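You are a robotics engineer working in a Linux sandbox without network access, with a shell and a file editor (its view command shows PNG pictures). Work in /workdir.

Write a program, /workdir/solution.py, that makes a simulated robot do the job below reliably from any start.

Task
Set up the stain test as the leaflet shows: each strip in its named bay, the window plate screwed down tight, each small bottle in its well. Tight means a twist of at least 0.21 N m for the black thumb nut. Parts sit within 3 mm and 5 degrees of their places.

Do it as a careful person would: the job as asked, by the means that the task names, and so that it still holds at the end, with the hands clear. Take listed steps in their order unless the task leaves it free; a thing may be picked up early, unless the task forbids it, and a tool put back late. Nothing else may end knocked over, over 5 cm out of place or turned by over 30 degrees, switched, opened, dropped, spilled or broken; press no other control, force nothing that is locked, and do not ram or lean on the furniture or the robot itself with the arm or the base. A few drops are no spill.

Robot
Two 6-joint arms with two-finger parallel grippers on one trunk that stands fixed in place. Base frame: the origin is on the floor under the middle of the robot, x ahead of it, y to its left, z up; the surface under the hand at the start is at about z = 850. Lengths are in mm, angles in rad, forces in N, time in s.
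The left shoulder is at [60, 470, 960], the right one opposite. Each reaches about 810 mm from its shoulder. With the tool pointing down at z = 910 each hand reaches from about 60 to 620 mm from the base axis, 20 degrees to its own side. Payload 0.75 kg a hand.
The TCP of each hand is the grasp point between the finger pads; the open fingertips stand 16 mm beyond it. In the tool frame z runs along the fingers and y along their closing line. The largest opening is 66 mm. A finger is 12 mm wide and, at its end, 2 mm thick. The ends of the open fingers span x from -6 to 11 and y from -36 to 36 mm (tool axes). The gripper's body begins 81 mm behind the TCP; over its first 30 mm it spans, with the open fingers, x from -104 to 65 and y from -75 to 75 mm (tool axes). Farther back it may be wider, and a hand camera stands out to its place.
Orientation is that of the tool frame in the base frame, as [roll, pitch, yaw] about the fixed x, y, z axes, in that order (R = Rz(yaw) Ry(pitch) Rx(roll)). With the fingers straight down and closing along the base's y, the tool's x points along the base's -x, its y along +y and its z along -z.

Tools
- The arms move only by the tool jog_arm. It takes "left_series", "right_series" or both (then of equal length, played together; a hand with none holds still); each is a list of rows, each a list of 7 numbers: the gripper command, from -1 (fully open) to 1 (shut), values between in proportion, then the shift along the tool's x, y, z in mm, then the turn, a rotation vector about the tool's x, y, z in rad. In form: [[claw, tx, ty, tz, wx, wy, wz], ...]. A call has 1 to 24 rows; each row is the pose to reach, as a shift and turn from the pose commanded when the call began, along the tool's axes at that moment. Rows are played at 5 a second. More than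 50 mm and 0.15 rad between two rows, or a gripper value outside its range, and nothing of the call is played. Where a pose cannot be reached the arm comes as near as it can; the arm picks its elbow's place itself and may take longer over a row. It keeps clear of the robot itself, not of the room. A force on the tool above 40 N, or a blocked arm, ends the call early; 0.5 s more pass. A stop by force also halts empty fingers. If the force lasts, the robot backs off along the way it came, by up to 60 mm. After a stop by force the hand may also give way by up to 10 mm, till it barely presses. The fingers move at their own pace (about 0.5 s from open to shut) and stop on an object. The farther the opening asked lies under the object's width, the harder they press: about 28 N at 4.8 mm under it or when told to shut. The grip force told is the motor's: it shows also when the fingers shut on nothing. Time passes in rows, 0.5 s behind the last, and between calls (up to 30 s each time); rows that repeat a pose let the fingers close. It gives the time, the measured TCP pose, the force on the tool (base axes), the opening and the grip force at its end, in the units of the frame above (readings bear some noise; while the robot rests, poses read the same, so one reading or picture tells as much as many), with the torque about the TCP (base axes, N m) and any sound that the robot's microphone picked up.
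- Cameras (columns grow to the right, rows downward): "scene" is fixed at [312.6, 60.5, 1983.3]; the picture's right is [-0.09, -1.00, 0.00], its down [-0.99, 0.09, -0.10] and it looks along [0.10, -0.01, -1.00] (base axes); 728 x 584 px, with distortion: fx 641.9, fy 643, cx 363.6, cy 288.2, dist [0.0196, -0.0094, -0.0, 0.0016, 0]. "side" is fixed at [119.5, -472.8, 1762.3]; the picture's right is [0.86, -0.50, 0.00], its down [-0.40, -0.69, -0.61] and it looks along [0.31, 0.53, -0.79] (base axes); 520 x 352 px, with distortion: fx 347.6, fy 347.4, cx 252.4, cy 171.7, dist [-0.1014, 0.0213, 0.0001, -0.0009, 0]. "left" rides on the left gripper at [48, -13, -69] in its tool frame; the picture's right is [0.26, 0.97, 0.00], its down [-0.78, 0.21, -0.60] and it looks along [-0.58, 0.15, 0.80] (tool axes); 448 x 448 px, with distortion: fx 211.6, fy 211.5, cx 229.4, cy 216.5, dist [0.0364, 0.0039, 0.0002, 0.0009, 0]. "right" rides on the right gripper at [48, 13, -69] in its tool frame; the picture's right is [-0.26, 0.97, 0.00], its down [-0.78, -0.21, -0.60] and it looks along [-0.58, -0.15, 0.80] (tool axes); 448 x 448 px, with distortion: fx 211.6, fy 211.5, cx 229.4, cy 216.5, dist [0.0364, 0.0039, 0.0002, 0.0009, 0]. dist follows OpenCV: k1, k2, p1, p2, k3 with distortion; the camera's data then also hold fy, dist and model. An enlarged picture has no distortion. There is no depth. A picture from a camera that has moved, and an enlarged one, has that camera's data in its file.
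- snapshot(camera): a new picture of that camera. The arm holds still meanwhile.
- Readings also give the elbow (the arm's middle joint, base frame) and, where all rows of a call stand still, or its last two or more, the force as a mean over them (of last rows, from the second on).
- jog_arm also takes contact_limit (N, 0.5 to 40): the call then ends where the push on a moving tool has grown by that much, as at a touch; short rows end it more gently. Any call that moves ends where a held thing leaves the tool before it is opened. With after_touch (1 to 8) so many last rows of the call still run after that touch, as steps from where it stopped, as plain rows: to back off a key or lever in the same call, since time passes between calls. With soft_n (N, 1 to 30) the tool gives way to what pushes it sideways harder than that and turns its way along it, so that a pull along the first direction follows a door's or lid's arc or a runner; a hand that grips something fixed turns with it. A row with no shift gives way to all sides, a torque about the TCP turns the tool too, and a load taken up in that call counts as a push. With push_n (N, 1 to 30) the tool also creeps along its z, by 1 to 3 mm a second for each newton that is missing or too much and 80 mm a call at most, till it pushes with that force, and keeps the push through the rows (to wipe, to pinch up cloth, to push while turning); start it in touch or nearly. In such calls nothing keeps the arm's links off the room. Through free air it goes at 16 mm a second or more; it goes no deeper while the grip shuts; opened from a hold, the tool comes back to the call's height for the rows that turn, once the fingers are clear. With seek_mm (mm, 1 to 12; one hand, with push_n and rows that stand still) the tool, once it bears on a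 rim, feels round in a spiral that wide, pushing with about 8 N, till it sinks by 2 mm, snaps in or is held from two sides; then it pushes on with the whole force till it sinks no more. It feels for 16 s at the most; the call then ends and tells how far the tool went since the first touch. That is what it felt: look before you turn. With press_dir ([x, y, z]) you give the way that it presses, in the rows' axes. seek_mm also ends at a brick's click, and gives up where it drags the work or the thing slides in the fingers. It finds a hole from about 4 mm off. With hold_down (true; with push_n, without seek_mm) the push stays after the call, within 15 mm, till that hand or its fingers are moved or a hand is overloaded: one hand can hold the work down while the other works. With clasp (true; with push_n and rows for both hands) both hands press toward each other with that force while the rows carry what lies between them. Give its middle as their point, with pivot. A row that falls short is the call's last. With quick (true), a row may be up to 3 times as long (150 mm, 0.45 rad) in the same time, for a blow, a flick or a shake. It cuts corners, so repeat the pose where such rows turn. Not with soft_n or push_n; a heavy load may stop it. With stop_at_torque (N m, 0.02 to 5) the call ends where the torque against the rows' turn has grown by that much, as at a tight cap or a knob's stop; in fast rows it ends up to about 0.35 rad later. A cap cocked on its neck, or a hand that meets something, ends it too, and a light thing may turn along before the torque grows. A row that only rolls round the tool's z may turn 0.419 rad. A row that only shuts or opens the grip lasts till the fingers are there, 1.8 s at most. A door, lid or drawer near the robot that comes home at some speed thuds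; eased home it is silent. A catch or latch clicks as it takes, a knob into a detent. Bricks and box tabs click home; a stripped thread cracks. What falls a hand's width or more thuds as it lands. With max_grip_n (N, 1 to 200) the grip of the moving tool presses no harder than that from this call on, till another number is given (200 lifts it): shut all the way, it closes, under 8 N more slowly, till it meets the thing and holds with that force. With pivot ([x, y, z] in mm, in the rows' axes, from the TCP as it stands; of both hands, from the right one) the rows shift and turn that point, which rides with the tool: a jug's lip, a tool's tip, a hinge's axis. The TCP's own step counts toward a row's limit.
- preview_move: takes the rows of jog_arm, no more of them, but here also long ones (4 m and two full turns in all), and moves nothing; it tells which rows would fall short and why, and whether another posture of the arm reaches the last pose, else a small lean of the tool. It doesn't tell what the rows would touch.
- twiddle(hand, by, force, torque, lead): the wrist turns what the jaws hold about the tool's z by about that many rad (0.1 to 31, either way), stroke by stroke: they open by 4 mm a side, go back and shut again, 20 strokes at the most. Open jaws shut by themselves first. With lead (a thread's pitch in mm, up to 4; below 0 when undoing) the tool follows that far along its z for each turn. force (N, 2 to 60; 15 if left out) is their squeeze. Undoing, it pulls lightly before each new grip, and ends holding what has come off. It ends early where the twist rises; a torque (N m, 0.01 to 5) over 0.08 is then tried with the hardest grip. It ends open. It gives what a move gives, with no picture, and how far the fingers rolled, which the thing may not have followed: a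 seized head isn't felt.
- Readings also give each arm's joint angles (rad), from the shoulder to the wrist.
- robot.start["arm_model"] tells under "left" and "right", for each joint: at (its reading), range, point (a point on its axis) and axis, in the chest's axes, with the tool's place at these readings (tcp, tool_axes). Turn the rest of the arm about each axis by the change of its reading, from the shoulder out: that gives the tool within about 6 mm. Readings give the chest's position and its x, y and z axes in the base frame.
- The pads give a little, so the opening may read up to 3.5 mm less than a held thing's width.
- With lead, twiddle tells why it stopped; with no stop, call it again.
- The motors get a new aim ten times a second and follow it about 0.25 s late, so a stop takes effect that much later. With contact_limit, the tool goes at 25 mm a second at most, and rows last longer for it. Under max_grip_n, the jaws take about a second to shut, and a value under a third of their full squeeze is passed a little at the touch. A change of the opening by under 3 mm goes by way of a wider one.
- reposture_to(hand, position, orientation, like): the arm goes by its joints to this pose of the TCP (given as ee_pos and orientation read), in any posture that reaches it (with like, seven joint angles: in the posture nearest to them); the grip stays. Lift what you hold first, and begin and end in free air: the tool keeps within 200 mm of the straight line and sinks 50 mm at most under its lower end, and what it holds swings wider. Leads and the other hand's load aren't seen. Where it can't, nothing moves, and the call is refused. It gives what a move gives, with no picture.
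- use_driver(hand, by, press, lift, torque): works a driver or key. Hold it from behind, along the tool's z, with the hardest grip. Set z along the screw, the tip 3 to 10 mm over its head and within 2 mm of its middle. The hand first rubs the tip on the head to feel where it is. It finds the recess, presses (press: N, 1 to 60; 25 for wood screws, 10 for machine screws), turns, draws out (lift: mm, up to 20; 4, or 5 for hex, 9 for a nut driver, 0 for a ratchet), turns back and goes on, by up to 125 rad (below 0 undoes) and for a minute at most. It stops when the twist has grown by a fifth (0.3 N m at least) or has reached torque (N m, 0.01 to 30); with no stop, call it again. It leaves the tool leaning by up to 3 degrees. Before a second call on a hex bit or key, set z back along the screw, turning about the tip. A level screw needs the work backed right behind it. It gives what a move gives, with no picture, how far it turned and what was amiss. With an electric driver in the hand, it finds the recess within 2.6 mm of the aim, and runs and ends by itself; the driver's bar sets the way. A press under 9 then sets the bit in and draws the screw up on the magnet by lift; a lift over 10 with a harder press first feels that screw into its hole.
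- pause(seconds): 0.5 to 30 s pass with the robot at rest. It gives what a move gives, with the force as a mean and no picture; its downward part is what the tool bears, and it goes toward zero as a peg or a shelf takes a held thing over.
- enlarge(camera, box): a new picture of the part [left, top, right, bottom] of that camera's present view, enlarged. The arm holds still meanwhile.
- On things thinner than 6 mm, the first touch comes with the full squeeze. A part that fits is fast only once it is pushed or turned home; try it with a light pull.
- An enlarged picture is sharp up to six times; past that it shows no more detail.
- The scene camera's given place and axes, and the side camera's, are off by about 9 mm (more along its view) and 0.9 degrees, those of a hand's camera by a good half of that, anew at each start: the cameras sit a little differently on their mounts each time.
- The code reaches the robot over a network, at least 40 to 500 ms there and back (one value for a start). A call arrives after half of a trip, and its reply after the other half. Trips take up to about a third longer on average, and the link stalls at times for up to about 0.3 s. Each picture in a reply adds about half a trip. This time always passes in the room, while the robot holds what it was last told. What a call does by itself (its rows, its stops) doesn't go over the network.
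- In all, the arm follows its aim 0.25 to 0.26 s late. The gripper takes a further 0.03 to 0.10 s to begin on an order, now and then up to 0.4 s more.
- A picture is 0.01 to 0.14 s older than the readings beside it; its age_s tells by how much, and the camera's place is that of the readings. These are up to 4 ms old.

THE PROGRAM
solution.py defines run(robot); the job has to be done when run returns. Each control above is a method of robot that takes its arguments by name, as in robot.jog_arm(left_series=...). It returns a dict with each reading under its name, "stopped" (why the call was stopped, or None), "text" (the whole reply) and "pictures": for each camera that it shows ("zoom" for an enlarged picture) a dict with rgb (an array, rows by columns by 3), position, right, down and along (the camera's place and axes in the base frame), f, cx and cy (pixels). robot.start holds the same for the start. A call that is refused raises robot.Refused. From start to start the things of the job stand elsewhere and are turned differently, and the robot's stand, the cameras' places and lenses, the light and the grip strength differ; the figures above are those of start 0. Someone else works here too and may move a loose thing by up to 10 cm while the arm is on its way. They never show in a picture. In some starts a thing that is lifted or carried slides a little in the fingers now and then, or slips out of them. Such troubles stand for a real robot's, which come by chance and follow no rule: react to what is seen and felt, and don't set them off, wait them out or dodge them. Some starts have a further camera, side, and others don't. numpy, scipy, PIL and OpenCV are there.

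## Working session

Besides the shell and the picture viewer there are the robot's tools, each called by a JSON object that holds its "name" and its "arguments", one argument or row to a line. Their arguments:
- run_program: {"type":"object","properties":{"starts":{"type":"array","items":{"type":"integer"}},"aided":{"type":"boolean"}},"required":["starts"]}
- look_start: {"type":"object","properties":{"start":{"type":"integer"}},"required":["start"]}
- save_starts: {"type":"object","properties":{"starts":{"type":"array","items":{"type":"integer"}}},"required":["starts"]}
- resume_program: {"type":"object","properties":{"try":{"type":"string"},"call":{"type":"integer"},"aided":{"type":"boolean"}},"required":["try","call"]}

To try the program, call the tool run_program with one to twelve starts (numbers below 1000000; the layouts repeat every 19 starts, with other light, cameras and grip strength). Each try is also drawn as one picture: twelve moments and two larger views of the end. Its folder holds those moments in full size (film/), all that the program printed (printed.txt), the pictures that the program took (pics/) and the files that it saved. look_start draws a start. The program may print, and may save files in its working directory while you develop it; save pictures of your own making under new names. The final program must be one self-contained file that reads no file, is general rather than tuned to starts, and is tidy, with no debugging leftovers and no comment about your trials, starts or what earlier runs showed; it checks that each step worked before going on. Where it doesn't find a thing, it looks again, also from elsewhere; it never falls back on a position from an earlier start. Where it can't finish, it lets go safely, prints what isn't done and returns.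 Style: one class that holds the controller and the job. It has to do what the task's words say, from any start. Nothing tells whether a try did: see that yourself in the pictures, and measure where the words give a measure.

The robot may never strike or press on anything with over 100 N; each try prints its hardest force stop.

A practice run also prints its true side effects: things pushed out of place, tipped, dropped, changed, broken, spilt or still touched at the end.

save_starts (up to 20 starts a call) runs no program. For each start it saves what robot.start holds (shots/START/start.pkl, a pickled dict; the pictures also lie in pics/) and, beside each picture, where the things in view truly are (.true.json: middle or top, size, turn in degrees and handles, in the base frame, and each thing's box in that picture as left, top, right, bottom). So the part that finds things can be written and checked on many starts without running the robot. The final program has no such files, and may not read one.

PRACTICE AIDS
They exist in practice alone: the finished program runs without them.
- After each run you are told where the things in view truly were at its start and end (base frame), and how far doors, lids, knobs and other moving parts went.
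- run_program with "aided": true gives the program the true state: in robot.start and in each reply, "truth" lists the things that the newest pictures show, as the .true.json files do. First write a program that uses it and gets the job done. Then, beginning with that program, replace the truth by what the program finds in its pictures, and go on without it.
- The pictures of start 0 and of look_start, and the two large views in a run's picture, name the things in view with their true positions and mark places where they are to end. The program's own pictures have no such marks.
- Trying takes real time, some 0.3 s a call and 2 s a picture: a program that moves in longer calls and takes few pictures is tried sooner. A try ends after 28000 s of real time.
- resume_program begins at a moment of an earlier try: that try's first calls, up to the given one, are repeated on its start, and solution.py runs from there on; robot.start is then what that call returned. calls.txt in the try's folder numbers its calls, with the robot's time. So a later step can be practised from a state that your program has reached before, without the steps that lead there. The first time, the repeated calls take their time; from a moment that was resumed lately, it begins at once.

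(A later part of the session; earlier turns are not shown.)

```bash
cd /workdir; cat src/d_arm.py src/e_things.py src/f_room.py
```

```text
# ---------------------------------------------------------------- the arms

HANDS = ("left", "right")
SIDE = dict(left=1, right=-1)
SHOULDER = {hand: np.array([60.0, 470 * side, 960]) for hand, side in SIDE.items()}
UPPER_ARM, CRANK, FOREARM, TOOL_LENGTH = np.hypot(60, 300), np.arctan2(60, 300), 300.0, 199.7
JOINT_LOW = np.array([-2.6, -1.7, CRANK + 0.3, -2.6, 0.2, -2.9])
JOINT_HIGH = np.array([2.6, 1.18, 2.9, 2.6, 2.1, 2.9])
DOWN = np.diag([-1.0, 1, -1])
OPENING = 66.0


def grip_for(opening):
    return float(np.clip(1 - 2 * opening / OPENING, -1, 1))


def turns(axis, angles):
    """Rotation matrices about x, y or z (axis 0, 1 or 2) for an array of angles."""
    c, s, i, j = np.cos(angles), np.sin(angles), (axis + 1) % 3, (axis + 2) % 3
    R = np.zeros(np.shape(angles) + (3, 3))
    R[..., axis, axis], R[..., i, i], R[..., j, j], R[..., j, i], R[..., i, j] = 1, c, c, s, -s
    return R


def chain(hand, q):
    """Tool pose, crook of the upper arm, elbow, wrist and joint axes at the joint angles q (one set or many)."""
    a, b, c, d, e, f = np.moveaxis(np.asarray(q, float), -1, 0)
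    waist = turns(2, a)
    forearm = waist @ turns(1, b + c)
    rolled = forearm @ turns(2, d)
    R = rolled @ turns(1, e) @ turns(2, f)
    crook = SHOULDER[hand] + UPPER_ARM * np.cos(CRANK) * (waist @ turns(1, b))[..., 2]
    elbow = SHOULDER[hand] + UPPER_ARM * (waist @ turns(1, b + CRANK))[..., 2]
    wrist = elbow + FOREARM * forearm[..., 2]
    tool = np.zeros(R.shape[:-2] + (4, 4))
    tool[..., :3, :3], tool[..., :3, 3], tool[..., 3, 3] = R, wrist + TOOL_LENGTH * R[..., 2], 1
    axes = [waist[..., 2], waist[..., 1], waist[..., 1], forearm[..., 2], rolled[..., 1], R[..., 2]]
    return Record(tool=tool, crook=crook, elbow=elbow, wrist=wrist, axes=axes)


def forward(hand, q):
    return chain(hand, q).tool


def inverse(hand, T):
    """Joint angles, elbow up, for one tool pose or many; out of reach the arm comes out straight."""
    w = T[..., :3, 3] - TOOL_LENGTH * T[..., :3, 2] - SHOULDER[hand]
    a = np.arctan2(w[..., 1], w[..., 0])
    bend = np.arccos(np.clip(((w ** 2).sum(-1) - UPPER_ARM ** 2 - FOREARM ** 2) / (2 * UPPER_ARM * FOREARM), -1, 1))
    b = (np.arctan2(np.hypot(w[..., 0], w[..., 1]), w[..., 2]) - CRANK
         - np.arctan2(FOREARM * np.sin(bend), UPPER_ARM + FOREARM * np.cos(bend)))
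    M = np.swapaxes(turns(2, a) @ turns(1, b + bend + CRANK), -1, -2) @ T[..., :3, :3]
    return np.stack([a, b, bend + CRANK, np.arctan2(M[..., 1, 2], M[..., 0, 2]),
                     np.arccos(np.clip(M[..., 2, 2], -1, 1)), np.arctan2(M[..., 2, 1], -M[..., 2, 0])], -1)


def leeway(q):
    """How far each joint is from the nearer end of its range."""
    return np.minimum(q - JOINT_LOW, JOINT_HIGH - q)


def jacobian(hand, q):
    c = chain(hand, q)
    points = [SHOULDER[hand], SHOULDER[hand], c.elbow, c.wrist, c.wrist, c.wrist]
    return np.stack([np.concatenate([np.cross(axis, c.tool[..., :3, 3] - p), axis], -1)
                     for axis, p in zip(c.axes, points)], -1)


# An arm's errors: joint zeros, sag, the shoulder's pose, the hand's pose on the wrist, and what is left near by.
ZEROS, SAG, FOOT, WRIST, LOCAL = (slice(i, i + 6) for i in range(0, 30, 6))
ERROR_SPREAD = np.r_[[2 * DEG] * 6, [1 * DEG] * 6, 20, 20, 10, [1.2 * DEG] * 3, [2] * 3, [1 * DEG] * 3,
                     [1] * 3, [0.3 * DEG] * 3]


def sag(hand, q):
    """How much each joint gives under gravity for a unit of its sag term."""
    return jacobian(hand, q)[..., 2, :] * [0, 1 / 500, 1 / 300, 1 / 200, 1 / 200, 0]


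def true_tool(arm, q):
    """Where the tool really is when the motors read q."""
    e, hand = arm.errors, arm.hand
    T = forward(hand, q + e[ZEROS] + sag(hand, q) * e[SAG])
    return shifted(motion(e[FOOT], SHOULDER[hand]) @ T @ motion(e[WRIST], np.zeros(3)), *np.split(e[LOCAL], 2))


def motor_angles(arm, T, rounds=2):
    """The motor readings at which the tool really is at T; with no rounds the sag is left out."""
    e, hand = arm.errors, arm.hand
    T = inv(motion(e[FOOT], SHOULDER[hand])) @ shifted(T, *np.split(-e[LOCAL], 2)) @ inv(motion(e[WRIST], np.zeros(3)))
    q = unsagged = inverse(hand, T) - e[ZEROS]
    for _ in range(rounds):
        q = unsagged - sag(hand, q) * e[SAG]
    return q


def error_effects(arm, q):
    """The twist of the tool for a unit of each error."""
    J, T = jacobian(arm.hand, q), forward(arm.hand, q)
    return np.hstack([J, J * sag(arm.hand, q), move_twist(SHOULDER[arm.hand], T[:3, 3]),
                      np.kron(np.eye(2), T[:3, :3]), np.eye(6)])

# ---------------------------------------------------------------- the things of the job
# Each has its origin under its middle. The plank lies along its y; a strip, the plate and its rest along their x.

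TABLE = 850.0
PLANK_TOP, STRIP_TOP, PLATE_TOP, STUD_TOP, STUD_Y = 40.0, 65.0, 73.0, 87.0, 125.0
BAYS = dict(plastic=75.0, pine=0.0, composite=-75.0)
WELLS = dict(red=(20.0, 185.0), yellow=(20.0, -185.0))
# A thumb nut: how far it drops over its stud, its pitch, the angle between its flats, the opening that clears it,
# the turns that bring it near the plate, and the twist aimed at (N m; at least 0.21 is asked for).
NUT_DROP, THREAD_PITCH, FLAT, NUT_OPENING, RUN_DOWN, TIGHT = 7.0, 1.25, 36 * DEG, 46.0, 5.2, 0.34
FINGER_TIP = np.array([[-0.2, 0, 16], [9.8, 0, 16], [9.8, 1.8, 16], [-0.2, 2, 16]])
FINGER_BASE = np.array([[-25.5, 7, -55], [20.6, 5.7, -38], [20.6, 25.3, -38], [-25.5, 25, -55]])


def plank_shape():
    bays = [box_outline(0, y, 101, 51) for y in BAYS.values()]
    return ([prism("wood", box_outline(0, 0, 140, 440), 0, PLANK_TOP, bevel=3.5, step=5),
             prism("black", box_outline(0, 0, 116.2, 215.1), PLANK_TOP, PLANK_TOP + 5, bays)]
            + [prism(colour, round_outline(*at, 27.8), PLANK_TOP, PLANK_TOP + 16, [round_outline(*at, 23.5)])
               for colour, at in WELLS.items()]
            + [prism("steel", round_outline(0, y, 4), PLANK_TOP, STUD_TOP, use_edges=False) for y in (STUD_Y, -STUD_Y)])


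def strip_shape(material):
    return [prism(material, box_outline(0, 0, 100, 50), 0, 25, bevel=2)]


def plate_shape():
    holes = [round_outline(x, 0, 4.75, 16) for x in (STUD_Y, -STUD_Y)] + [round_outline(x, 0, 16) for x in BAYS.values()]
    return [prism("metal", box_outline(0, 0, 283.5, 50), 0, 8, holes, top_only=True)]


def rest_shape():
    return [prism("wood", box_outline(x, 0, length, width), 0, 14, bevel=1)
            for x, length, width in ((105, 12, 70), (-105, 12, 70), (0, 198, 20))]


def nut_shape():
    return [prism("black", round_outline(0, 0, 16, 10), 6, 18, bevel=0.3, step=2),
            prism("black", round_outline(0, 0, 8, 16), 0, 6)]


def bottle_shape(colour):
    return [prism(colour, round_outline(0, 0, 22.2), 0, 99.2, bevel=2.6),
            prism(colour, round_outline(0, 0, 17.2), 97, 117.6, bevel=1), cone(colour, 117.6, 5.8, 140, 2.45)]


def upper_part(shape, z):
    """The shape without its edges below z."""
    return [Record(**{**vars(part), "edges": part.edges[part.edges[:, 2] >= z]}) for part in shape]


def block(low, high):
    """A box to keep clear of; what is seen against it has edges of no set colour."""
    (x, y, _), (length, width, _) = np.add(low, high) / 2, np.subtract(high, low)
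    return [prism("paper", box_outline(x, y, length, width), low[2], high[2], use_edges=False)]


def both_fingers(points, opening):
    return [(points + [0, opening / 2, 0]) * [1, side, 1] for side in (1, -1)]


def finger_shape(opening):
    outline = (17, -38), (22, -45), (22, -56), (19, -81), (-23, -81), (-24, -58), (-15, -52)
    root = np.array([[x, y, z] for x, z in outline for y in (5, 25)])
    return ([wedge("finger", *ends) for ends in zip(both_fingers(FINGER_TIP, opening), both_fingers(FINGER_BASE, opening))]
            + [hull("finger", corners) for corners in both_fingers(root, opening)])


def grasp(lean, offset, low):
    """The tool's pose on a thing: closing along its y, leaning about that, the fingers' lowest corner at height low."""
    tip = [offset + 7 * np.sin(lean), 0, low + 5 * abs(np.sin(lean))]
    return frame(rot([0, -lean, 0]) @ DOWN, tip) @ flat(-4.8, 0, -16)


def grasps_round(centres, past, sides=(0,)):
    """Grasps from all round, with the fingertips so far past a centre; sides turn their closing line about x."""
    return [frame(rot([side * DEG, 0, 0]) @ rot([0, lean * DEG, 0]) @ DOWN, centre) @ flat(-4.8, 0, past - 16)
            for centre, side, lean in product(centres, sides, range(0, 360, 15))]


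def bulk(part):
    """Points that fill a part."""
    axes = [np.linspace(-half, half, 2 * int(half / 5) + 3) for half in part.half]
    points = part.centre + np.stack(np.meshgrid(*axes), -1).reshape(-1, 3)
    return points[(points @ part.planes[:, :3].T + part.planes[:, 3]).max(1) < 0.1]


def make_thing(name, shape, place=None, symmetry=1, falls=(), grasps=(), spares=(), rolls=(0,), ledges=(), let_fall=0.0):
    """A thing that looks the same in symmetry turns about its z, and that may also lie turned by falls (degrees).

    Its grasps are given by lean, offset and height; spares are for when none of them will do. On the way into its
    place on the plank it may catch on ledges of the given heights. It is let go let_fall above that place."""
    corners, centre = np.vstack([part.corners for part in shape]), shape[0].centre
    rests = [rot(np.multiply(turn, DEG)) for turn in [(0, 0, 0), *falls]]
    grasps = [(lean * DEG, offset, low) for lean, offset, low in grasps]
    return Record(name=name, shape=shape, material=MATERIALS[shape[0].material], corners=corners, centre=centre,
                  size=np.ptp(corners, axis=0), bulk=np.vstack([bulk(part) for part in shape]),
                  outline=np.vstack([part.edges[::3, :3] for part in shape] + [corners[::3]]),
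                  variants=np.array([flat(0, 0, 0, 2 * np.pi * i / symmetry) for i in range(symmetry)]),
                  rests=[frame(R, np.r_[-(R @ centre)[:2], -(corners @ R[2]).min()]) for R in rests],
                  grasps=np.array([grasp(*way) for way in grasps]), spares=np.reshape(spares, (-1, 4, 4)),
                  grasp_costs=np.array([(offset / 14) ** 2 + 0.3 * (lean < 0) for lean, offset, _ in grasps]),
                  rolls=np.multiply(rolls, DEG), place=place, ledges=ledges, let_fall=let_fall,
                  pose=None, doubtful=False, mounted=False, attempts=0, leave=0.0, turns=0.0, tight=False)


def make_strip(material):
    return make_thing(f"{material} strip", strip_shape(material), flat(0, BAYS[material], PLANK_TOP), 2,
                      falls=[(90, 0, 0), (0, 90, 0)], grasps=product(range(-35, 51, 5), range(-28, 29, 14), [9]),
                      spares=grasps_round([(x, 0, 12.5) for x in (-25, 0, 25)], 3, (0, 90)),
                      rolls=(0, -8, 8, -15, 15, -22, 22), ledges=[5])


def make_plate():
    return make_thing("window plate", plate_shape(), flat(0, 0, STRIP_TOP, np.pi / 2), 2,
                      grasps=product(range(-35, 51, 5), (-12, 0, 12), [-2.5]),
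                      spares=[grasp(lean * DEG, 0, 2.5) for lean in range(-35, 51, 5)], ledges=[22, 9], let_fall=5)


def make_nut():
    return make_thing("thumb nut", nut_shape(), None, 10, falls=[(90, 0, 0), (180, 0, 0)],
                      grasps=product(range(-35, 46, 5), [0], [5]), spares=grasps_round([(0, 0, 10)], 2.5), ledges=[NUT_DROP])


def make_bottle(sauce, colour):
    return make_thing(f"{sauce} bottle", bottle_shape(colour), flat(*WELLS[colour], PLANK_TOP), 24, falls=[(0, 90, 0)],
                      grasps=product(range(-35, 71, 5), [0], [58]), spares=grasps_round([(0, 0, 62)], 7), ledges=[16])


def caught_poses(thing):
    """How a thing may lie against its place when it is caught on a ledge, all round or on one side."""
    for height in thing.ledges:
        yield flat(0, 0, height)
        for x, y in ((1, 0), (-1, 0), (0, 1), (0, -1)):
            yield frame(rot([y * height / thing.size[1], x * height / thing.size[0], 0]), height / 2 * UP)


def alike(thing, A, B):
    """Whether a thing looks nearly the same at two poses."""
    return (norm(apply(A - B, thing.centre)) < 4
            and np.einsum("ij,nij->n", A[:3, :3], (B @ thing.variants)[:, :3, :3]).max() > 1 + 2 * np.cos(9 * DEG))


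def fallen(thing, pose, bodies):
    """The pose in which a thing, coming down from above pose, lies on the table or on bodies."""
    points, centre = apply(pose, thing.bulk), apply(pose, thing.centre)
    sky = centre + 1e5 * UP
    floor = np.maximum(sky[2] - cast(bodies, sky, unit(points - sky))[0], TABLE)
    lifts = np.c_[np.ones(len(points)), (points - centre)[:, 1], (centre - points)[:, 0]]
    rise, *tilt = linprog([1, 0, 0], -lifts, points[:, 2] - floor, bounds=[(None, None), (-0.6, 0.6), (-0.6, 0.6)]).x
    return motion(np.r_[0, 0, rise, np.arctan(tilt), 0], centre) @ pose


def bench(plank_pose, leaflet_y):
    """What stands round the work, as shapes and poses: the leaflet, the wall, and the eight-sided panel on its easel."""
    panel = block([-20, -378, -157], [40, 378, 157])
    return ([(block([0, -214, -100], [350, 214, 0]), plank_pose @ frame(rot([0, -54 * DEG, 0]), [88, leaflet_y, 0])),
             (block([295, -1500, 0], [500, 1500, 1000]), plank_pose), (block([-150, 700, 0], [300, 1100, 700]), plank_pose)]
            + [(panel, plank_pose @ frame(rot([turn * DEG, 0, 0]), [-145, 870, 365])) for turn in (-45, 0, 45)])

# ---------------------------------------------------------------- room and reach

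ROOMY = 40.0
RISE, BACK_OFF = 35.0, 35.0
EXTRA_CARRY, USUAL_CROWDING = 7.0, 0.7


def finger_balls():
    u, v, w = (a.reshape(-1, 1) for a in np.meshgrid(np.linspace(0, 1, 5), [0, 1], np.linspace(0, 1, 9) ** 1.3))
    across = lambda c: (1 - v) * ((1 - u) * c[0] + u * c[1]) + v * ((1 - u) * c[3] + u * c[2])
    return (1 - w) * across(FINGER_TIP) + w * across(FINGER_BASE)


FINGER_BALLS = finger_balls()
FINGERS = slice(0, 2 * len(FINGER_BALLS))
BODY = slice(FINGERS.stop, None)


def arm_balls(arm, q, T, opening, load=np.zeros((0, 3))):
    """Balls that cover an arm, its hand and points of its load, for many postures: centres and radii."""
    body = ([[x, y, -95, 26] for x in (-22, 6) for y in np.linspace(-48, 48, 5)]
            + [[x, y, z, 13] for x in (-30, -8, 14) for y in (-67, 67) for z in (-87, -104)]
            + [[x, y, z, 30] for x in (-85, -58) for y in (-10, 10) for z in (-112, -130)]
            + [[x, side * (opening / 2 + 15), -65, 18] for x in (-11, 9) for side in (1, -1)]
            + [[52, -13 * SIDE[arm.hand], -86, 19], [32, -13 * SIDE[arm.hand], -95, 18]]
            + [[0, 0, -140, 42], [0, 0, -170, 42], [0, 0, -TOOL_LENGTH, 42]])
    points = np.vstack(both_fingers(FINGER_BALLS, opening) + [load])
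    local = np.vstack([np.c_[points, np.full(len(points), 2.0)], body])
    hand = local[:, :3] @ np.swapaxes(T[:, :3, :3], 1, 2) + T[:, None, :3, 3]
    wrist, c, foot = hand[:, -1:], chain(arm.hand, q + arm.errors[ZEROS]), motion(arm.errors[FOOT], SHOULDER[arm.hand])
    forearm = wrist + (apply(foot, c.elbow)[:, None] - wrist) * np.linspace(0, 1, 7)[1:, None]
    centres = np.concatenate([hand, forearm, apply(foot, c.crook)[:, None]], 1)
    return centres, np.r_[local[:, 3], 40, 36, 36, 40, 52, 60, 78]


def gaps(centres, radii, obstacles):
    """How far each ball is, up to ROOMY, from the table and from obstacles (shape, pose and margin)."""
    points, radii = centres.reshape(-1, 3), np.broadcast_to(radii, centres.shape[:-1]).ravel()
    room = np.minimum(points[:, 2] - TABLE - radii, ROOMY)
    low, high = points.min(0) - radii.max() - ROOMY, points.max(0) + radii.max() + ROOMY
    for shape, pose, margin in obstacles:
        for part in shape:
            centre, extent = apply(pose, part.centre), np.abs(pose[:3, :3]) @ part.half + margin
            if (centre + extent < low).any() or (centre - extent > high).any():
                continue
            near = np.arange(len(points))
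            for axis in (2, 1, 0):
                near = near[np.abs(points[near, axis] - centre[axis]) < extent[axis] + radii[near] + ROOMY]
            local = np.abs((points[near] - centre) @ pose[:3, :3])
            out = local - part.half
            if part.round:
                out = np.c_[np.hypot(local[:, 0], local[:, 1]) - part.half[0], out[:, 2]]
            distance = norm(np.maximum(out, 0), axis=1) + np.minimum(out.max(1), 0)
            room[near] = np.minimum(room[near], distance - radii[near] - margin)
    return room.reshape(centres.shape[:-1])


def standoff(arm, T, back=BACK_OFF):
    """Where the tool comes from, and goes back to, when it works at T: above it, back along the fingers, in reach."""
    T = shifted(T, RISE * UP + back * unit(UP - T[:3, 2]))
    poses = np.array([shifted(T, way * unit((SHOULDER[arm.hand] - T[:3, 3]) * [1, 1, 0])) for way in range(0, 80, 4)])
    return poses[(leeway(motor_angles(arm, poses))[:, 2] > 0.15).argmax()]


def strain(arm, T):
    """How awkward tool poses are for an arm: leaning, stretched or near a joint's end; inf where out of reach."""
    q = motor_angles(arm, T, rounds=0)
    left = leeway(q)
    cost = ((np.pi - tilt_of(T)) / (25 * DEG)) ** 2 + 0.05 * (q[..., 3] ** 2 + q[..., 5] ** 2)
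    cost += (np.maximum([0.3, 0.3, 0.6, 0.3, 0.3, 0.3] - left, 0) ** 2).sum(-1) / 0.25 ** 2
    return np.where(left.min(-1) > 0.05, cost, np.inf)


def work_strain(arm, T):
    """The strain of going down to tool poses from above."""
    cost, possible = np.full(T.shape[:-2], np.inf), (T[..., 2, 2] < -0.25) & (np.abs(T[..., 2, 1]) < 0.6)
    cost[possible] = strain(arm, T[possible])
    possible = np.isfinite(cost)
    cost[possible] = (cost[possible] + strain(arm, shifted(T[possible], RISE * UP))) / 2
    return cost


def crowding(arm, T, opening, obstacles, lifts=(0, RISE / 2, RISE), leave=0.0):
    """How closely the arm passes obstacles at and above tool poses; inf where a margin falls short by over leave."""
    poses = np.concatenate([shifted(T, lift * UP) for lift in lifts])
    room = gaps(*arm_balls(arm, motor_angles(arm, poses, rounds=0), poses, opening), obstacles)
    room = room.reshape(len(lifts), len(T), -1).min(0)
    closeness = np.minimum(room[:, FINGERS].min(1) / 1.3, room[:, BODY].min(1) / 6)
    cost = 2.5 * np.exp(-np.maximum(closeness, 0)) + 4 * np.maximum(-closeness, 0)
    return np.where(room.min(1) > -leave, cost, np.inf)


def cheapest_chain(costs, paid, ends, spots, stops=3):
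    """The cheapest chain of carries to one of the ends, with at most so many stops at spots.

    costs tells what it costs to work at each node in each way (an arm and a grasp), paid what holding the thing in
    each way has cost so far. Gives the total and, for each carry, its way and the node where it ends."""
    arrival = costs + paid
    end, way = np.unravel_index(arrival[ends].argmin(), (len(ends), len(paid)))
    total, carries = arrival[ends[end], way], [(way, ends[end])]
    if stops and len(spots):
        departure = costs[spots] + arrival[spots].min(1, keepdims=True) + EXTRA_CARRY
        longer, later = cheapest_chain(costs, departure.min(0), ends, spots, stops - 1)
        spot = spots[departure[:, later[0][0]].argmin()]
        if longer < total:
            total, carries = longer, [(arrival[spot].argmin(), spot)] + later
    return total, carries
```

```bash
cd /workdir; cat src/h1_move.py src/h3_plan.py
```

```text
    # ------------------------------------------------------------ moving

    def send(self, arm, aims, hold=1, **options):
        """Plays the tool's aims as rows. Tells whether a stop on torque ended them; other stops are setbacks."""
        rows, last = [], arm.aim
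        for aim in aims:
            step = gap(last, aim)
            n = int(max(norm(step[:3]) / 48, norm(step[3:]) / 0.145)) + 1
            rows += [blend(last, aim, (i + 1) / n) for i in range(n)]
            last = aim
        rows += [last] * hold
        while rows:
            count = 24 if len(rows) <= 24 else 20
            part, rows = rows[:count], rows[count:]
            series = [np.r_[arm.grip, T[:3, 3], rot_log(T[:3, :3])].tolist() for T in inv(arm.aim) @ part]
            stopped = self.call("jog_arm", **{arm.hand + "_series": series}, **options)["stopped"]
            arm.aim = forward(arm.hand, self.joints(arm.hand)) if stopped else part[-1]
            if stopped and "stop_at_torque" in options and "torque" in stopped:
                return True
            if stopped:
                raise Setback(f"the {arm.hand} arm was stopped: {stopped}")
        return False

    def anchor(self, arm):
        """Sets the arm's aim anew where it stands, so that the program and the robot agree on it."""
        aim = forward(arm.hand, np.maximum(self.joints(arm.hand) + arm.bias, JOINT_LOW - 0.1))
        self.call("reposture_to", hand=arm.hand, position=aim[:3, 3].tolist(),
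                  orientation=Rotation.from_matrix(aim[:3, :3]).as_euler("xyz").tolist(),
                  like=list(self.reading[arm.hand + "_joint angles"]))
        arm.aim = aim

    def grip(self, arm, opening):
        arm.grip = grip_for(opening)
        self.send(arm, [], hold=2)

    def swing(self, arm, postures):
        """Goes by the joints through postures."""
        aims, last, q = [], inverse(arm.hand, arm.aim), self.joints(arm.hand)
        for posture in postures:
            goal = posture + arm.bias + BAND * np.sign(posture - q)
            n = int(np.abs((goal - last) * LEVERS).max() / 38) + 1
            aims += list(forward(arm.hand, np.linspace(last, goal, n + 1)[[*range(1, n + 1), n]]))
            last, q = goal, posture
        self.send(arm, aims)
        if np.abs(self.lead(arm) - arm.bias).max() > 0.08:
            raise Setback(f"the {arm.hand} arm did not get where it was sent")

    def line(self, arm, *poses, step=8, push=0.0, drag=0.0, free=True, **options):
        """Goes straight through poses, each joint's aim leading it by its friction.

        With push it bears down with that force, and with drag it also pulls along its way with that force."""
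        last = q = self.joints(arm.hand)
        lead, aims, start = arm.bias if push else self.lead(arm), [], self.tool(arm)
        for T in poses:
            d = gap(start, T)
            force = drag * np.r_[d[:2] / max(norm(d[:2]), 1), 0] - push * UP
            n = int(max(norm(d[:3]), 200 * norm(d[3:])) / step) + 1
            for goal in motor_angles(arm, np.array([blend(start, T, (i + 1) / n) for i in range(n)])):
                if leeway(goal).min() < -0.1:
                    raise Setback(f"the {arm.hand} arm can't reach that far")
                moves = np.abs(goal - last) > SLACK
                lead, last = np.where(moves, arm.bias + BAND * np.sign(goal - last), lead), np.where(moves, goal, last)
                if push:
                    lead[1], last = arm.bias[1] + BAND[1], goal
                aims.append(last + lead + jacobian(arm.hand, goal)[:3].T @ force / STIFFNESS)
            start = T
        tight = self.send(arm, forward(arm.hand, np.array(aims)), **options)
        if free and not push:
            self.learn(arm, lead, last != q)
        return tight

    def learn(self, arm, expected, moved):
        """Corrects each joint's bias from where it came to rest in free air."""
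        lead, at_edge = self.lead(arm), np.abs(expected - arm.bias) > 0.95 * BAND
        bias = arm.bias + 0.7 * np.where(at_edge & moved, lead - expected, 0)
        arm.bias = np.clip(np.clip(bias, lead - 1.3 * BAND - 0.002, lead + 1.3 * BAND + 0.002), -0.06, 0.06)

    def settle(self, arm, T, mm=1.0, deg=0.5, tries=3, step=10):
        """Goes straight to T and trims the joints till the tool is that near it."""
        self.line(arm, T, step=step)
        scale = np.array([mm, mm, max(mm, 2), max(deg, 1) * DEG, max(deg, 1) * DEG, deg * DEG])
        for _ in range(tries):
            q, miss = self.joints(arm.hand), gap(self.tool(arm), T) / scale
            if np.abs(miss).max() < 1:
                break
            J = jacobian(arm.hand, q) / scale[:, None]
            change = np.linalg.solve(J.T @ J + np.diag(1 / EASE ** 2), J.T @ miss)
            moves, lead = np.abs(change) > SLACK, arm.bias + BAND * np.sign(change)
            self.send(arm, [forward(arm.hand, q + np.where(moves, change + lead, self.lead(arm)))])
            self.learn(arm, lead, moves)

    def raised(self, arm, T, height):
        """The pose above T from which the shoulder alone brings the tool down to it."""
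        q = motor_angles(arm, T)
        q[1] += height / jacobian(arm.hand, q)[2, 1]
        return true_tool(arm, q)

    def rise(self, arm, height=RISE):
        """Lifts the tool straight up, as far as the arm reaches."""
        T = self.tool(arm)
        up = shifted(T, height * UP)
        if leeway(motor_angles(arm, up)).min() < 0:
            up = self.raised(arm, T, height)
        lead = np.where(np.arange(6) == 1, arm.bias - BAND, self.lead(arm))
        self.send(arm, [forward(arm.hand, self.joints(arm.hand) + lead)])
        self.line(arm, up, step=12)

    def obstacles(self, arm, *but, margin=0.0):
        """What an arm has to keep clear of: shapes, poses and margins."""
        other = next(a for a in self.arms if a is not arm)
        centres, radii = arm_balls(other, self.joints(other.hand)[None], self.tool(other)[None], OPENING)
        bodies = self.bench + [(block((centres[0] - radii[:, None]).min(0), (centres[0] + radii[:, None]).max(0)), np.eye(4))]
        bodies += [(block(at - [80, 80, 200], at + [80, 80, 40]), np.eye(4)) for at in SHOULDER.values()]
        return ([(shape, pose, margin) for shape, pose in bodies]
                + [(t.shape, t.pose, margin + (0 if t.mounted or t is self.plank else 3))
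                   for t in self.known(arm.load, *but)])

    def detours(self, start, goal):
        """Ways between two postures, as lists of postures between them, the shorter ones first."""
        def lifted(q, by, scatter=0.0):
            q = q + by * np.array([0, -1.2, 0.5, 0, 0.7, 0]) + scatter * self.random.normal(size=6) * [1, 0.5, 1, 1, 1, 1]
            return np.clip(q, JOINT_LOW + 0.05, JOINT_HIGH - 0.05)

        yield []
        for by in (0.08, 0.16, 0.26, 0.4, 0.6):
            yield from ([lifted((start + goal) / 2, by)], [lifted(start, by)], [lifted(goal, by)],
                        [lifted(start, by), lifted(goal, by)])
        for by in np.linspace(0.1, 0.6, 80):
            yield [lifted(q, by * self.random.uniform(0.3, 1), by / 3) for q in (start, (start + goal) / 2, goal)]

    def travel(self, arm, goal):
        """Goes to a posture by a way on which the arm and its load keep their distance from everything."""
        self.anchor(arm)
        start, effects = self.joints(arm.hand), error_effects(arm, goal)[:3]
        doubt = 2 * np.sqrt(np.linalg.eigvalsh(effects @ arm.cov @ effects.T)[-1])
        obstacles = self.obstacles(arm, margin=max(0.0, doubt - 10))
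        load = apply(arm.in_hand, arm.load.outline) if arm.load else np.zeros((0, 3))
        best, least = None, np.inf
        for between in self.detours(start, goal):
            way = [start, *between, goal]
            q = np.vstack([np.linspace(a, b, int(np.abs((b - a) * LEVERS).max() / 18) + 2) for a, b in zip(way, way[1:])])
            centres, radii = arm_balls(arm, q, true_tool(arm, q), self.opening(arm), load)
            room = gaps(centres, radii, obstacles)
            wanted = np.minimum(22, np.min([room[i] + 0.25 * norm(centres - centres[i], axis=-1) for i in (0, -1)], 0))
            short = (wanted - room).max()
            if short < least:
                best, least = way[1:], short
            if short < 2:
                break
        if least > 12:
            raise Setback(f"no clear way for the {arm.hand} arm")
        self.swing(arm, best)

    def park(self, arm):
        if np.abs(self.joints(arm.hand) - PARKED[arm.hand]).max() > 0.1:
            self.travel(arm, PARKED[arm.hand])

    # ------------------------------------------------------------ planning carries

    def spots(self, thing, near, rest=np.eye(4)):
        """Poses at which a thing can be set down for a while, at those places on the table that near picks."""
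        cells = TABLE_GRID[::7, ::7][self.bare[::7, ::7] > thing.size[1] / 2 + 8]
        yaws = np.arange(0, 360, 30) if tilt_of(rest) else np.arange(24 // len(thing.variants)) * 15
        poses = np.reshape([flat(x, y, TABLE, yaw * DEG) @ rest for x, y in cells[near(cells)] for yaw in yaws], (-1, 4, 4))
        points = thing.outline @ np.swapaxes(poses[:, :2, :3], 1, 2) + poses[:, None, :2, 3]
        room = ndimage.map_coordinates(self.bare, np.moveaxis((points - TABLE_GRID[0, 0]) / CELL, -1, 0), order=0)
        return list(poses[room.min(1) > 12])

    def hand_over_spots(self, thing):
        """Where both arms may reach a thing: on the table, or for a strip also on the plate while that waits."""
        spots = self.spots(thing, lambda cells: np.max([norm(cells - at[:2], axis=1) for at in SHOULDER.values()], 0) < 760)
        plate = self.plate.pose
        if thing.material in BAYS and not self.plate.mounted and tilt_of(plate) < 2 * DEG:
            spots += [plate @ flat(x, 0, self.plate.size[2]) for x in range(-75, 76, 15)]
        return spots

    def turning_spots(self, thing):
        """Open places well within an arm's reach, where a thing can be set down in any way that it can lie."""
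        def open_and_handy(cells):
            room = np.minimum(ndimage.map_coordinates(self.bare, (cells - TABLE_GRID[0, 0]).T / CELL, order=0), 110)
            merits = [room - np.abs(norm(cells - at[:2], axis=1) - 440) / 2 for at in SHOULDER.values()]
            return np.concatenate([np.argsort(-merit)[:20:4] for merit in merits])

        return [spot for rest in thing.rests for spot in self.spots(thing, open_and_handy, rest)]

    def finger_room(self, thing, pose):
        """How wide the fingers open for a thing at a pose: on the plank there is little room."""
        return min(OPENING, thing.size[1] + (10 if apply(pose, thing.corners)[:, 2].min() > TABLE + 30 else 22))

    def plan(self, thing, ends):
        """The next carry of a thing toward one of the ends, or None.

        A hard carry is weighed against chains of carries in which the thing is handed over, or even turned over."""
        carry = self.first_carry(thing, ends, [], thing.spares[:0])
        if not carry or carry.total > EXTRA_CARRY + 2 + 3 * bool(self.holder(thing)):
            spots = self.hand_over_spots(thing)
            carry = self.first_carry(thing, ends, spots, thing.spares[:0])
            if not carry or carry.total > 4 * EXTRA_CARRY:
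                carry = self.first_carry(thing, ends, spots + self.turning_spots(thing), thing.spares)
        return carry

    def first_carry(self, thing, ends, spots, spares):
        """The first carry of the cheapest chain to one of the ends, with stops at spots, or None.

        The room round a spot is worked out only once the spot is part of the cheapest chain."""
        holder, rolls = self.holder(thing), thing.rolls
        grasps, grasp_costs = np.r_[thing.grasps, spares], np.r_[thing.grasp_costs, np.full(len(spares), 2.5)]
        if holder:
            grasps, grasp_costs, rolls = np.r_[grasps, [inv(holder.in_hand)]], np.r_[grasp_costs, 0], rolls[:0]
        starts = [thing.pose @ motion(np.r_[0, 0, 15 * abs(roll), roll, 0, 0], 12 * UP) for roll in rolls]
        poses, ways = starts + ends + spots, thing.variants[:, None] @ grasps
        nodes = np.split(np.arange(len(poses)), np.cumsum([len(starts), len(ends)]))
        costs = np.array([[work_strain(arm, pose @ ways) + grasp_costs / 2 for arm in self.arms] for pose in poses])
        costs[nodes[0]] += (rolls[:, None, None, None] / (7 * DEG)) ** 2
        costs[nodes[1]] *= 1.5
        costs += USUAL_CROWDING
        obstacles, checked = [self.obstacles(arm, thing) for arm in self.arms], set()
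        unchecked = set(nodes[0]) | {nodes[1][0]}
        while unchecked:
            for node, i in product(unchecked, range(2)):
                at, possible = thing.pose if node < len(starts) else poses[node], np.isfinite(costs[node, i])
                if possible.any():
                    cost = crowding(self.arms[i], poses[node] @ ways[possible], self.finger_room(thing, at),
                                    obstacles[i] + [(thing.shape, at, 0)], leave=thing.leave + 3 * bool(holder))
                    costs[node, i][possible] += cost - USUAL_CROWDING
            checked |= unchecked
            best = costs.min(2).reshape(len(poses), -1)
            paid = best[nodes[0]].min(0, initial=np.inf)
            if holder:
                paid[(HANDS.index(holder.hand) + 1) * len(grasps) - 1] = 0
            total, carries = cheapest_chain(best, paid, nodes[1], nodes[2])
            unchecked = {node for _, node in carries} - checked if np.isfinite(total) else set()
        if not np.isfinite(total):
            return None
        (way, end), (i, g) = carries[0], divmod(carries[0][0], len(grasps))
        variant = lambda node: thing.variants[costs[node, i, :, g].argmin()]
        carry = Record(arm=self.arms[i], grasp=grasps[g], target=poses[end] @ variant(end), last=len(carries) == 1,
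                       total=total, count=len(carries))
        if not holder:
            start = best[nodes[0], way].argmin()
            carry.pose, carry.tool = thing.pose @ variant(start), poses[start] @ variant(start) @ grasps[g]
        return carry
```

```bash
cd /workdir; cat src/h4_carry.py src/h5_screw.py src/h6_job.py
```

```text
    # ------------------------------------------------------------ taking and placing

    def back_off(self, thing):
        """How far the empty hand comes in along its fingers, so as to start clear of the thing."""
        return max(BACK_OFF, thing.size[2] - 65)

    def see_target(self, arm, thing):
        """Looks from the hand at the thing that it is about to take."""
        heading = {10: 10, 24: 0.1}.get(len(thing.variants), 2) if tilt_of(thing.pose) < 20 * DEG else 3
        if not self.observe(arm, self.hand_view(arm), thing, spread([3, 3, 0.3], [0.2, 0.2, heading])):
            thing.doubtful = True
            raise Setback(f"the {thing.name} is not where it was")

    def take(self, thing, carry):
        """Goes to a thing, looks, grips and lifts it. Tells whether it has it; if not, the carry needs a new plan."""
        arm, thing.pose = carry.arm, carry.pose
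        G, opening = inv(thing.pose) @ carry.tool, self.finger_room(thing, thing.pose)
        arm.grip = grip_for(opening)
        self.travel(arm, motor_angles(arm, standoff(arm, carry.tool, self.back_off(thing))))
        self.see_target(arm, thing)
        T = (thing.pose @ G)[None]
        cost = work_strain(arm, T) + crowding(arm, T, opening, self.obstacles(arm, thing), leave=thing.leave + 2)
        if not np.isfinite(cost[0]) or norm((T[0] - carry.tool)[:3, 3]) > 20:
            return False
        self.settle(arm, shifted(T[0], RISE * UP), mm=2.5, deg=1.5, tries=2, step=20)
        self.settle(arm, T[0], mm=1.5, deg=0.8, tries=2)
        self.see_target(arm, thing)
        if norm(gap(self.tool(arm), thing.pose @ G)[:3]) > 3.5:
            self.settle(arm, thing.pose @ G, mm=1.5, deg=0.8, tries=2)
        self.grip(arm, 0)
        if not -4 < self.opening(arm) - np.ptp(thing.corners @ carry.grasp[:3, 1]) < 3:
            thing.doubtful = True
            raise Setback(f"the fingers did not close on the {thing.name}")
        planned = inv(carry.grasp)
        arm.in_hand = motion(gap(planned, inv(self.tool(arm)) @ thing.pose) * [1, 0, 1, 0, 1, 0], planned[:3, 3]) @ planned
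        arm.load = thing
        lifted = lambda: (apply(self.pose_of(thing), thing.corners) - apply(thing.pose, thing.corners))[:, 2].min()
        for _ in range(2):
            if lifted() < RISE - 5:
                self.rise(arm, RISE + 10 - max(0, lifted()))
                self.see_load(arm, self.hand_view(arm))
        return True

    def release(self, arm):
        """Lets go of the load and lifts the hand off it."""
        thing = arm.load
        self.send(arm, [forward(arm.hand, self.joints(arm.hand) + arm.bias)])
        thing.pose, arm.load = self.pose_of(thing), None
        self.grip(arm, self.finger_room(thing, thing.pose))
        T = self.tool(arm)
        self.rise(arm)
        self.line(arm, standoff(arm, T, self.back_off(thing)), step=20)

    def hover(self, arm, target):
        """Brings the load above target, and looks before the last stretch whether it has slid in the fingers."""
        self.travel(arm, motor_angles(arm, standoff(arm, target @ inv(arm.in_hand), self.back_off(arm.load) - 20)))
        self.see_load(arm, self.hand_view(arm))
        self.settle(arm, shifted(target @ inv(arm.in_hand), (RISE - 5) * UP), mm=2, deg=1, tries=1)

    def set_down(self, arm, target):
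        """Sets the load down on a level surface for a while."""
        thing = arm.load
        self.hover(arm, target)
        view = self.hand_view(arm)
        self.see_load(arm, view)
        on_plate = apply(target, thing.corners)[:, 2].min() > TABLE + 5 and thing is not self.plate
        self.observe(arm, view, self.plate if on_plate else self.plank, STANDING)
        T = target @ inv(arm.in_hand)
        self.settle(arm, self.raised(arm, T, 10), mm=2, deg=1, tries=2)
        self.line(arm, T, push=2.5, step=3, hold=2)
        self.release(arm)
        thing.pose = motion(gap(target, thing.pose) * [1, 1, 0, 0, 0, 1], target[:3, 3]) @ target

    def misfit(self, thing, pose):
        """How far a thing's base is from its place on the plank: sideways, and upward at its highest corner."""
        local = inv(self.plank.pose @ thing.place) @ pose
        base = thing.corners[thing.corners[:, 2] < 7] * [1, 1, 0]
        return norm(local[:2, 3]), apply(local, base)[:, 2].max()

    def seat_strip(self, arm, target, x, y):
        """Dips one corner of a strip into its bay, slides it into the bay's corner and lays it flat."""
        dipped = motion(np.r_[0, 0, 0, -4 * y, 2 * x, 0] * DEG, np.array([50.0 * x, 25 * y, 0]))
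        at = lambda inward, lean=np.eye(4): target @ flat(inward * x, inward * y, 0) @ lean @ inv(arm.in_hand)
        self.settle(arm, self.raised(arm, at(-2.5, dipped), 11), deg=0.4)
        self.line(arm, at(-2.5, dipped), push=2, step=3)
        self.line(arm, at(3, dipped), push=2.5, drag=1, step=1.5, hold=0)
        self.line(arm, at(3), at(1), push=2.5, step=1.5, hold=0)
        self.line(arm, at(0), push=5, step=1.5, hold=2)

    def lower_into(self, arm, target, depth):
        """Lowers the load by depth past the edge that guides it to target, circling where it lands on that edge.

        Each new attempt begins farther aside. Tells whether the load went past the edge."""
        T, attempt = target @ inv(arm.in_hand), arm.load.attempts % 7
        entry = shifted(T, -1.7 * np.sqrt(attempt) * rot_z(2.4 * (attempt - 1))[:, 0] + depth * UP)
        self.settle(arm, self.raised(arm, entry, 7), mm=0.7, deg=0.25, tries=4)
        for radius in (0, 1.5, 3):
            circle = [shifted(entry, radius * rot_z(i * np.pi / 4)[:, 0]) for i in range(11 if radius else 1)]
            self.line(arm, *circle, push=2.5, drag=0.4 * radius, step=2, hold=2)
            if self.tool(arm)[2, 3] < entry[2, 3] - 3:
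                self.line(arm, T, push=2.5, step=4, hold=2)
                return True
        return False

    def shuffle(self, arm, target):
        """Slides the load to and fro across target, bearing down, so that it drops off any ledge."""
        T = target @ inv(arm.in_hand)
        strokes = [shifted(T, 2.5 * side * rot_z(a * DEG)[:, 0]) for a in (45, -45, 0, 90) for side in (1, -1)]
        self.line(arm, *strokes, T, push=3, drag=1.3, step=2, hold=0)
        self.line(arm, T, push=3, hold=2)

    def mount(self, arm, target):
        """Puts the load in its place on the plank, lets go and checks that it sits there."""
        thing, turn = arm.load, inv(self.plank.pose) @ target
        self.hover(arm, target)
        view = self.see_plank(arm)
        if view.sight < 50 and thing is self.plate:
            self.settle(arm, shifted(self.tool(arm), -40 * self.plank.pose[:3, 0]), tries=0)
            view = self.see_plank(arm)
            self.settle(arm, shifted(self.tool(arm), 40 * self.plank.pose[:3, 0]), tries=0)
            view = self.see_plank(arm)
        for _ in range(4):
            self.see_load(arm, view)
            target = self.plank.pose @ turn
            if thing.material in BAYS:
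                self.seat_strip(arm, target, *((1, 1), (-1, -1), (1, -1), (-1, 1))[thing.attempts % 4])
            elif self.lower_into(arm, target, thing.ledges[0] - thing.let_fall) and thing is self.plate:
                self.shuffle(arm, target)
            self.see_load(arm, self.see_plank(arm))
            aside, above = self.misfit(thing, self.pose_of(thing))
            if aside < 5 and above < 0.47 * thing.ledges[0]:
                break
            thing.attempts += 1
            self.rise(arm, thing.ledges[0] + 12)
            view = self.see_plank(arm)
        else:
            raise Setback(f"the {thing.name} does not go into its place")
        self.release(arm)
        self.check_seat(arm, thing)

    def seated(self, thing, pose):
        """A thing's pose in its place on the plank, turned as in pose."""
        place = self.plank.pose @ thing.place
        return place @ flat(0, 0, 0, yaw_of(inv(place) @ pose))

    def note_seat(self, thing, pose):
        """Takes pose for a thing's, and notes whether it sits in its place there."""
        aside, above = self.misfit(thing, pose) if thing.place is not None else (np.inf, np.inf)
        thing.mounted = aside < 6 and above < max(2.5, 0.4 * thing.ledges[-1]) and tilt_of(pose) < 8 * DEG
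        thing.pose = self.seated(thing, pose) if thing.mounted else pose

    def judge_seat(self, thing, views):
        """Judges whether a thing sits in its place or is caught on a ledge, by those of its edges that stay in sight."""
        shape, others = upper_part(thing.shape, min(thing.ledges[0] + 1, thing.size[2] / 2)), self.backdrop(thing)
        seat, best, most = self.seated(thing, thing.pose), None, 0.5
        guesses = [(seat, 0.6, 0)] + [(seat @ lift, 0.6, 0.06) for lift in caught_poses(thing)] + [(seat, 5, 0.14)]
        for pose, mm, handicap in guesses:
            found = fit(views, [(shape, pose)], others, pose[:3, 3], spread([mm, mm, mm / 2], [mm / 3, mm / 3, mm]), 1)
            if found.share - handicap > most:
                best, most = found.D @ pose, found.share - handicap
        if best is not None:
            self.note_seat(thing, best)
        return best is not None

    def check_seat(self, arm, thing):
        """Looks whether a thing that was let go sits in its place; if it seems not to, also from two other sides."""
        views = [self.see_plank(arm)]
        if not self.judge_seat(thing, views) or not thing.mounted:
            thing.attempts += 1
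            self.park(arm)
            if not self.judge_seat(thing, views + self.look_round(apply(thing.pose, thing.centre))):
                thing.doubtful = True
                raise Setback(f"the {thing.name} is not seen in its place")

    def carry(self, thing, ends):
        """Takes a thing, unless a hand has it, and gives the carry that brings it nearer to one of the ends."""
        for _ in range(4):
            carry = self.plan(thing, ends)
            if carry is None:
                raise Blocked(f"no arm can carry the {thing.name}")
            if self.holder(thing):
                return carry
            for arm in self.arms:
                if arm is not carry.arm:
                    self.park(arm)
            self.take(thing, carry)
        raise Setback(f"the {thing.name} could not be taken")

    def bring(self, thing):
        """Brings a thing to its place on the plank."""
        for _ in range(9):
            if not self.holder(thing):
                self.clear_hands()
                self.survey()
            if thing.mounted:
                return
            try:
                carry = self.carry(thing, [shifted(self.plank.pose @ thing.place, thing.let_fall * UP)])
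            except Blocked:
                self.make_room(thing)
                continue
            if carry.last:
                self.mount(carry.arm, carry.target)
            else:
                self.set_down(carry.arm, carry.target)
        raise Setback(f"the {thing.name} does not sit in its place")

    def clear_hands(self):
        """Sets down whatever a hand holds: near by on the table, or where it came from."""
        for arm in self.arms:
            if arm.load:
                spots = self.spots(arm.load, lambda cells: norm(cells - self.tool(arm)[:2, 3], axis=1) < 250)
                self.set_down(arm, self.carry(arm.load, [arm.load.pose] + spots[::len(spots) // 200 + 1]).target)

    def make_room(self, thing):
        """Moves the tallest close neighbour of a thing that no hand can get at; with none, narrows the margins."""
        away = lambda other: norm((other.pose - thing.pose)[:2, 3])
        near = [other for other in self.loose if other is not thing and not other.mounted and away(other) < 190]
        if not near or self.holder(thing):
            thing.leave = min(thing.leave + 3, 9)
            return
        other = min(near, key=lambda other: away(other) - other.size[2] / 2)
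        ends = self.spots(other, lambda cells: norm(cells - thing.pose[:2, 3], axis=1) > 190)
        ends.sort(key=lambda end: norm((end - other.pose)[:2, 3]))
        carry = self.carry(other, ends[:1200 // len(other.variants)])
        self.set_down(carry.arm, carry.target)


    # ------------------------------------------------------------ screwing

    def plan_strokes(self, nut):
        """The arm, the grasp and the first and last heading for the best clockwise strokes on a nut."""
        headings = -np.arange(40) * FLAT / 4
        T = np.array([flat(*nut.pose[:3, 3], heading) for heading in headings])[:, None] @ nut.grasps
        best, least = None, np.inf
        for arm in self.arms:
            cost, q = strain(arm, T), motor_angles(arm, T)
            possible = np.isfinite(cost)
            if not possible.any():
                continue
            cost[possible] += crowding(arm, T[possible], NUT_OPENING, self.obstacles(arm, nut), lifts=[0])
            effort = np.abs(np.roll(q, -1, 0) - q) / (FLAT / 4)
            cost = np.where(effort.max(-1) < 3, cost + 2 * effort[..., :5].max(-1), np.inf)
            for first, flats in product(range(40), range(1, 6)):
                total = cost[np.arange(first - 1, first + 4 * flats + 1) % 40].max(0) + 8 / flats
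                if total.min() < least:
                    least = total.min()
                    best = Record(arm=arm, grasp=nut.grasps[total.argmin()], first=headings[first],
                                  last=headings[first] - flats * FLAT)
        if best is None:
            raise Setback("no arm can turn the thumb nut")
        return best

    def nip(self, arm, poses):
        """Turns the held nut on in small steps. It is tight once the twist is reached or forces the jaws apart."""
        narrowest, friction = self.opening(arm), 0.06 + 0.25 * (np.pi - tilt_of(poses[0]))
        for T in poses:
            self.line(arm, T, step=30, free=False)
            twist = self.reading[arm.hand + "_moment"][2] - friction
            narrowest = min(narrowest, self.opening(arm))
            if twist > TIGHT or (twist > TIGHT / 2 and self.opening(arm) > narrowest + 0.6):
                return True
        return False

    def screw(self, nut, turns):
        """Screws a nut down, stroke by stroke, till it has made so many turns in all or is tight."""
        for arm in self.arms:
            self.park(arm)
        plan = self.plan_strokes(nut)
        arm, arm.grip = plan.arm, grip_for(NUT_OPENING)
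        at = lambda heading: flat(*nut.pose[:3, 3], heading) @ plan.grasp
        arc = lambda a, b, step: [at(h) for h in np.linspace(a, b, int(abs(b - a) / step) + 2)[1:]]
        now = lambda near: near + wrap(yaw_of(self.tool(arm) @ inv(plan.grasp)) - near)
        on_flats = lambda: plan.first + 6 * DEG - (plan.first + 6 * DEG - yaw_of(nut.pose)) % FLAT
        self.travel(arm, motor_angles(arm, standoff(arm, at(on_flats()))))
        self.see_plank(arm)
        self.settle(arm, self.raised(arm, at(on_flats()), 20), mm=2, deg=1, tries=2)
        for stroke in range(150):
            start = on_flats()
            if stroke % 4 == 0:
                self.settle(arm, at(start), mm=1.5, deg=0.8)
                self.see_plank(arm)
                self.settle(arm, at(start), mm=1.5, deg=0.8)
            self.grip(arm, 0)
            if abs(self.opening(arm) - nut.size[1]) > 3.5:
                nut.mounted = nut.turns > 1
                raise Setback("the fingers did not close on the thumb nut")
            nut.tight = nut.tight and self.nip(arm, arc(start, start - 12 * DEG, 3.1 * DEG))
            way = arc(now(start), min(plan.last, now(start)), 0.14)
            if not nut.tight and self.line(arm, *way, step=30, free=False, stop_at_torque=0.25):
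                reached = now((start + plan.last) / 2)
                nut.tight = self.nip(arm, arc(reached, max(reached - 24 * DEG, plan.last - 9 * DEG), 3.1 * DEG))
            end = now((start + plan.last) / 2)
            nut.turns += (start - end) / (2 * np.pi)
            nut.pose = flat(*nut.pose[:2, 3], TABLE + max(PLATE_TOP, STUD_TOP - NUT_DROP - THREAD_PITCH * nut.turns), end)
            self.grip(arm, NUT_OPENING)
            if nut.tight or nut.turns >= turns:
                break
            self.line(arm, *arc(end, on_flats(), 0.14), step=30)
        self.rise(arm)

    def tighten(self):
        """Runs one nut nearly down, so that the plate can't tip; then tightens both in turn till one no longer gives."""
        self.survey()
        if not all(nut.mounted for nut in self.nuts):
            return
        if not any(nut.tight for nut in self.nuts) and self.nuts[0].turns < RUN_DOWN:
            self.screw(self.nuts[0], RUN_DOWN)
        for nut in self.nuts[::-1] * 4:
            before = nut.turns
            self.screw(nut, max(before + 1, RUN_DOWN + 2.5))
            if not nut.tight:
                raise Setback("a thumb nut does not get tight")
            if nut.turns - before < 0.07 and all(nut.tight for nut in self.nuts):
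                self.screwed_down = True
                return
        raise Setback("the thumb nuts keep giving")
    # ------------------------------------------------------------ the job

    def get_ready(self):
        """Lifts the hands out of the way, finds the things and learns the arms' errors."""
        if self.plank.pose is None:
            for arm in self.arms:
                self.anchor(arm)
                self.swing(arm, [np.r_[self.joints(arm.hand)[0], PARKED[arm.hand][1:]], PARKED[arm.hand]])
        self.survey()
        for arm in self.arms:
            if not arm.calibrated:
                self.calibrate(arm)

    def bring_nut(self):
        """Sets a loose nut on the nearest free stud."""
        nuts = [nut for nut in self.nuts if self.holder(nut)]
        if not nuts:
            self.clear_hands()
            self.survey()
            nuts = [nut for nut in self.nuts if not nut.mounted]
        taken = [nut.place[1, 3] for nut in self.nuts if nut.mounted]
        places = [flat(0, y, STUD_TOP - NUT_DROP) for y in (STUD_Y, -STUD_Y) if y not in taken]
        way = lambda pair: norm((self.pose_of(pair[0]) - self.plank.pose @ pair[1])[:2, 3])
        for nut, place in sorted(product(nuts, places), key=way)[:1]:
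            nut.place, nut.turns, nut.tight = place, 0.0, False
            self.bring(nut)

    def steps_left(self):
        """What is still to do, in the leaflet's order: the words for each step and the call that does it."""
        place = lambda things: [(f"the {t.name} is not in its place", partial(self.bring, t)) for t in things if not t.mounted]
        return ([("the hands are not calibrated", self.get_ready)] * (not all(arm.calibrated for arm in self.arms))
                + place([*self.strips, self.plate])
                + [("a thumb nut is not on its stud", self.bring_nut) for nut in self.nuts if not nut.mounted]
                + [("the window plate is not screwed down tight", self.tighten)] * (not self.screwed_down)
                + place(self.bottles))

    def recover(self):
        """Takes stock after a setback, and lifts the hands away from the work."""
        with suppress(Setback):
            self.call("pause", seconds=1.0)
        for arm in self.arms:
            if np.abs(self.joints(arm.hand) - PARKED[arm.hand]).max() > 0.1 and self.plank.pose is not None:
                self.anchor(arm)
                if not arm.load and arm.grip > 0.9:
                    self.grip(arm, self.opening(arm) + 12)
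                self.rise(arm)

    def withdraw(self):
        """Sets down whatever a hand still holds, and parks the arms."""
        for step in (self.clear_hands, self.clear_hands, *(partial(self.park, arm) for arm in self.arms)):
            with suppress(Setback):
                step()

    def do_job(self):
        setbacks = Counter()
        while steps := self.steps_left():
            words, step = steps[0]
            try:
                step()
            except Setback as setback:
                setbacks[words] += 1
                if setbacks[words] > 7:
                    print(f"Giving up: {setback}.")
                    break
                print(f"Trying again: {setback}.")
                with suppress(Setback):
                    self.recover()
        self.withdraw()
        print("\n".join(f"Not done: {words}." for words, _ in steps) or "The stain test is set up.")


def run(robot):
    StainTest(robot).do_job()
```

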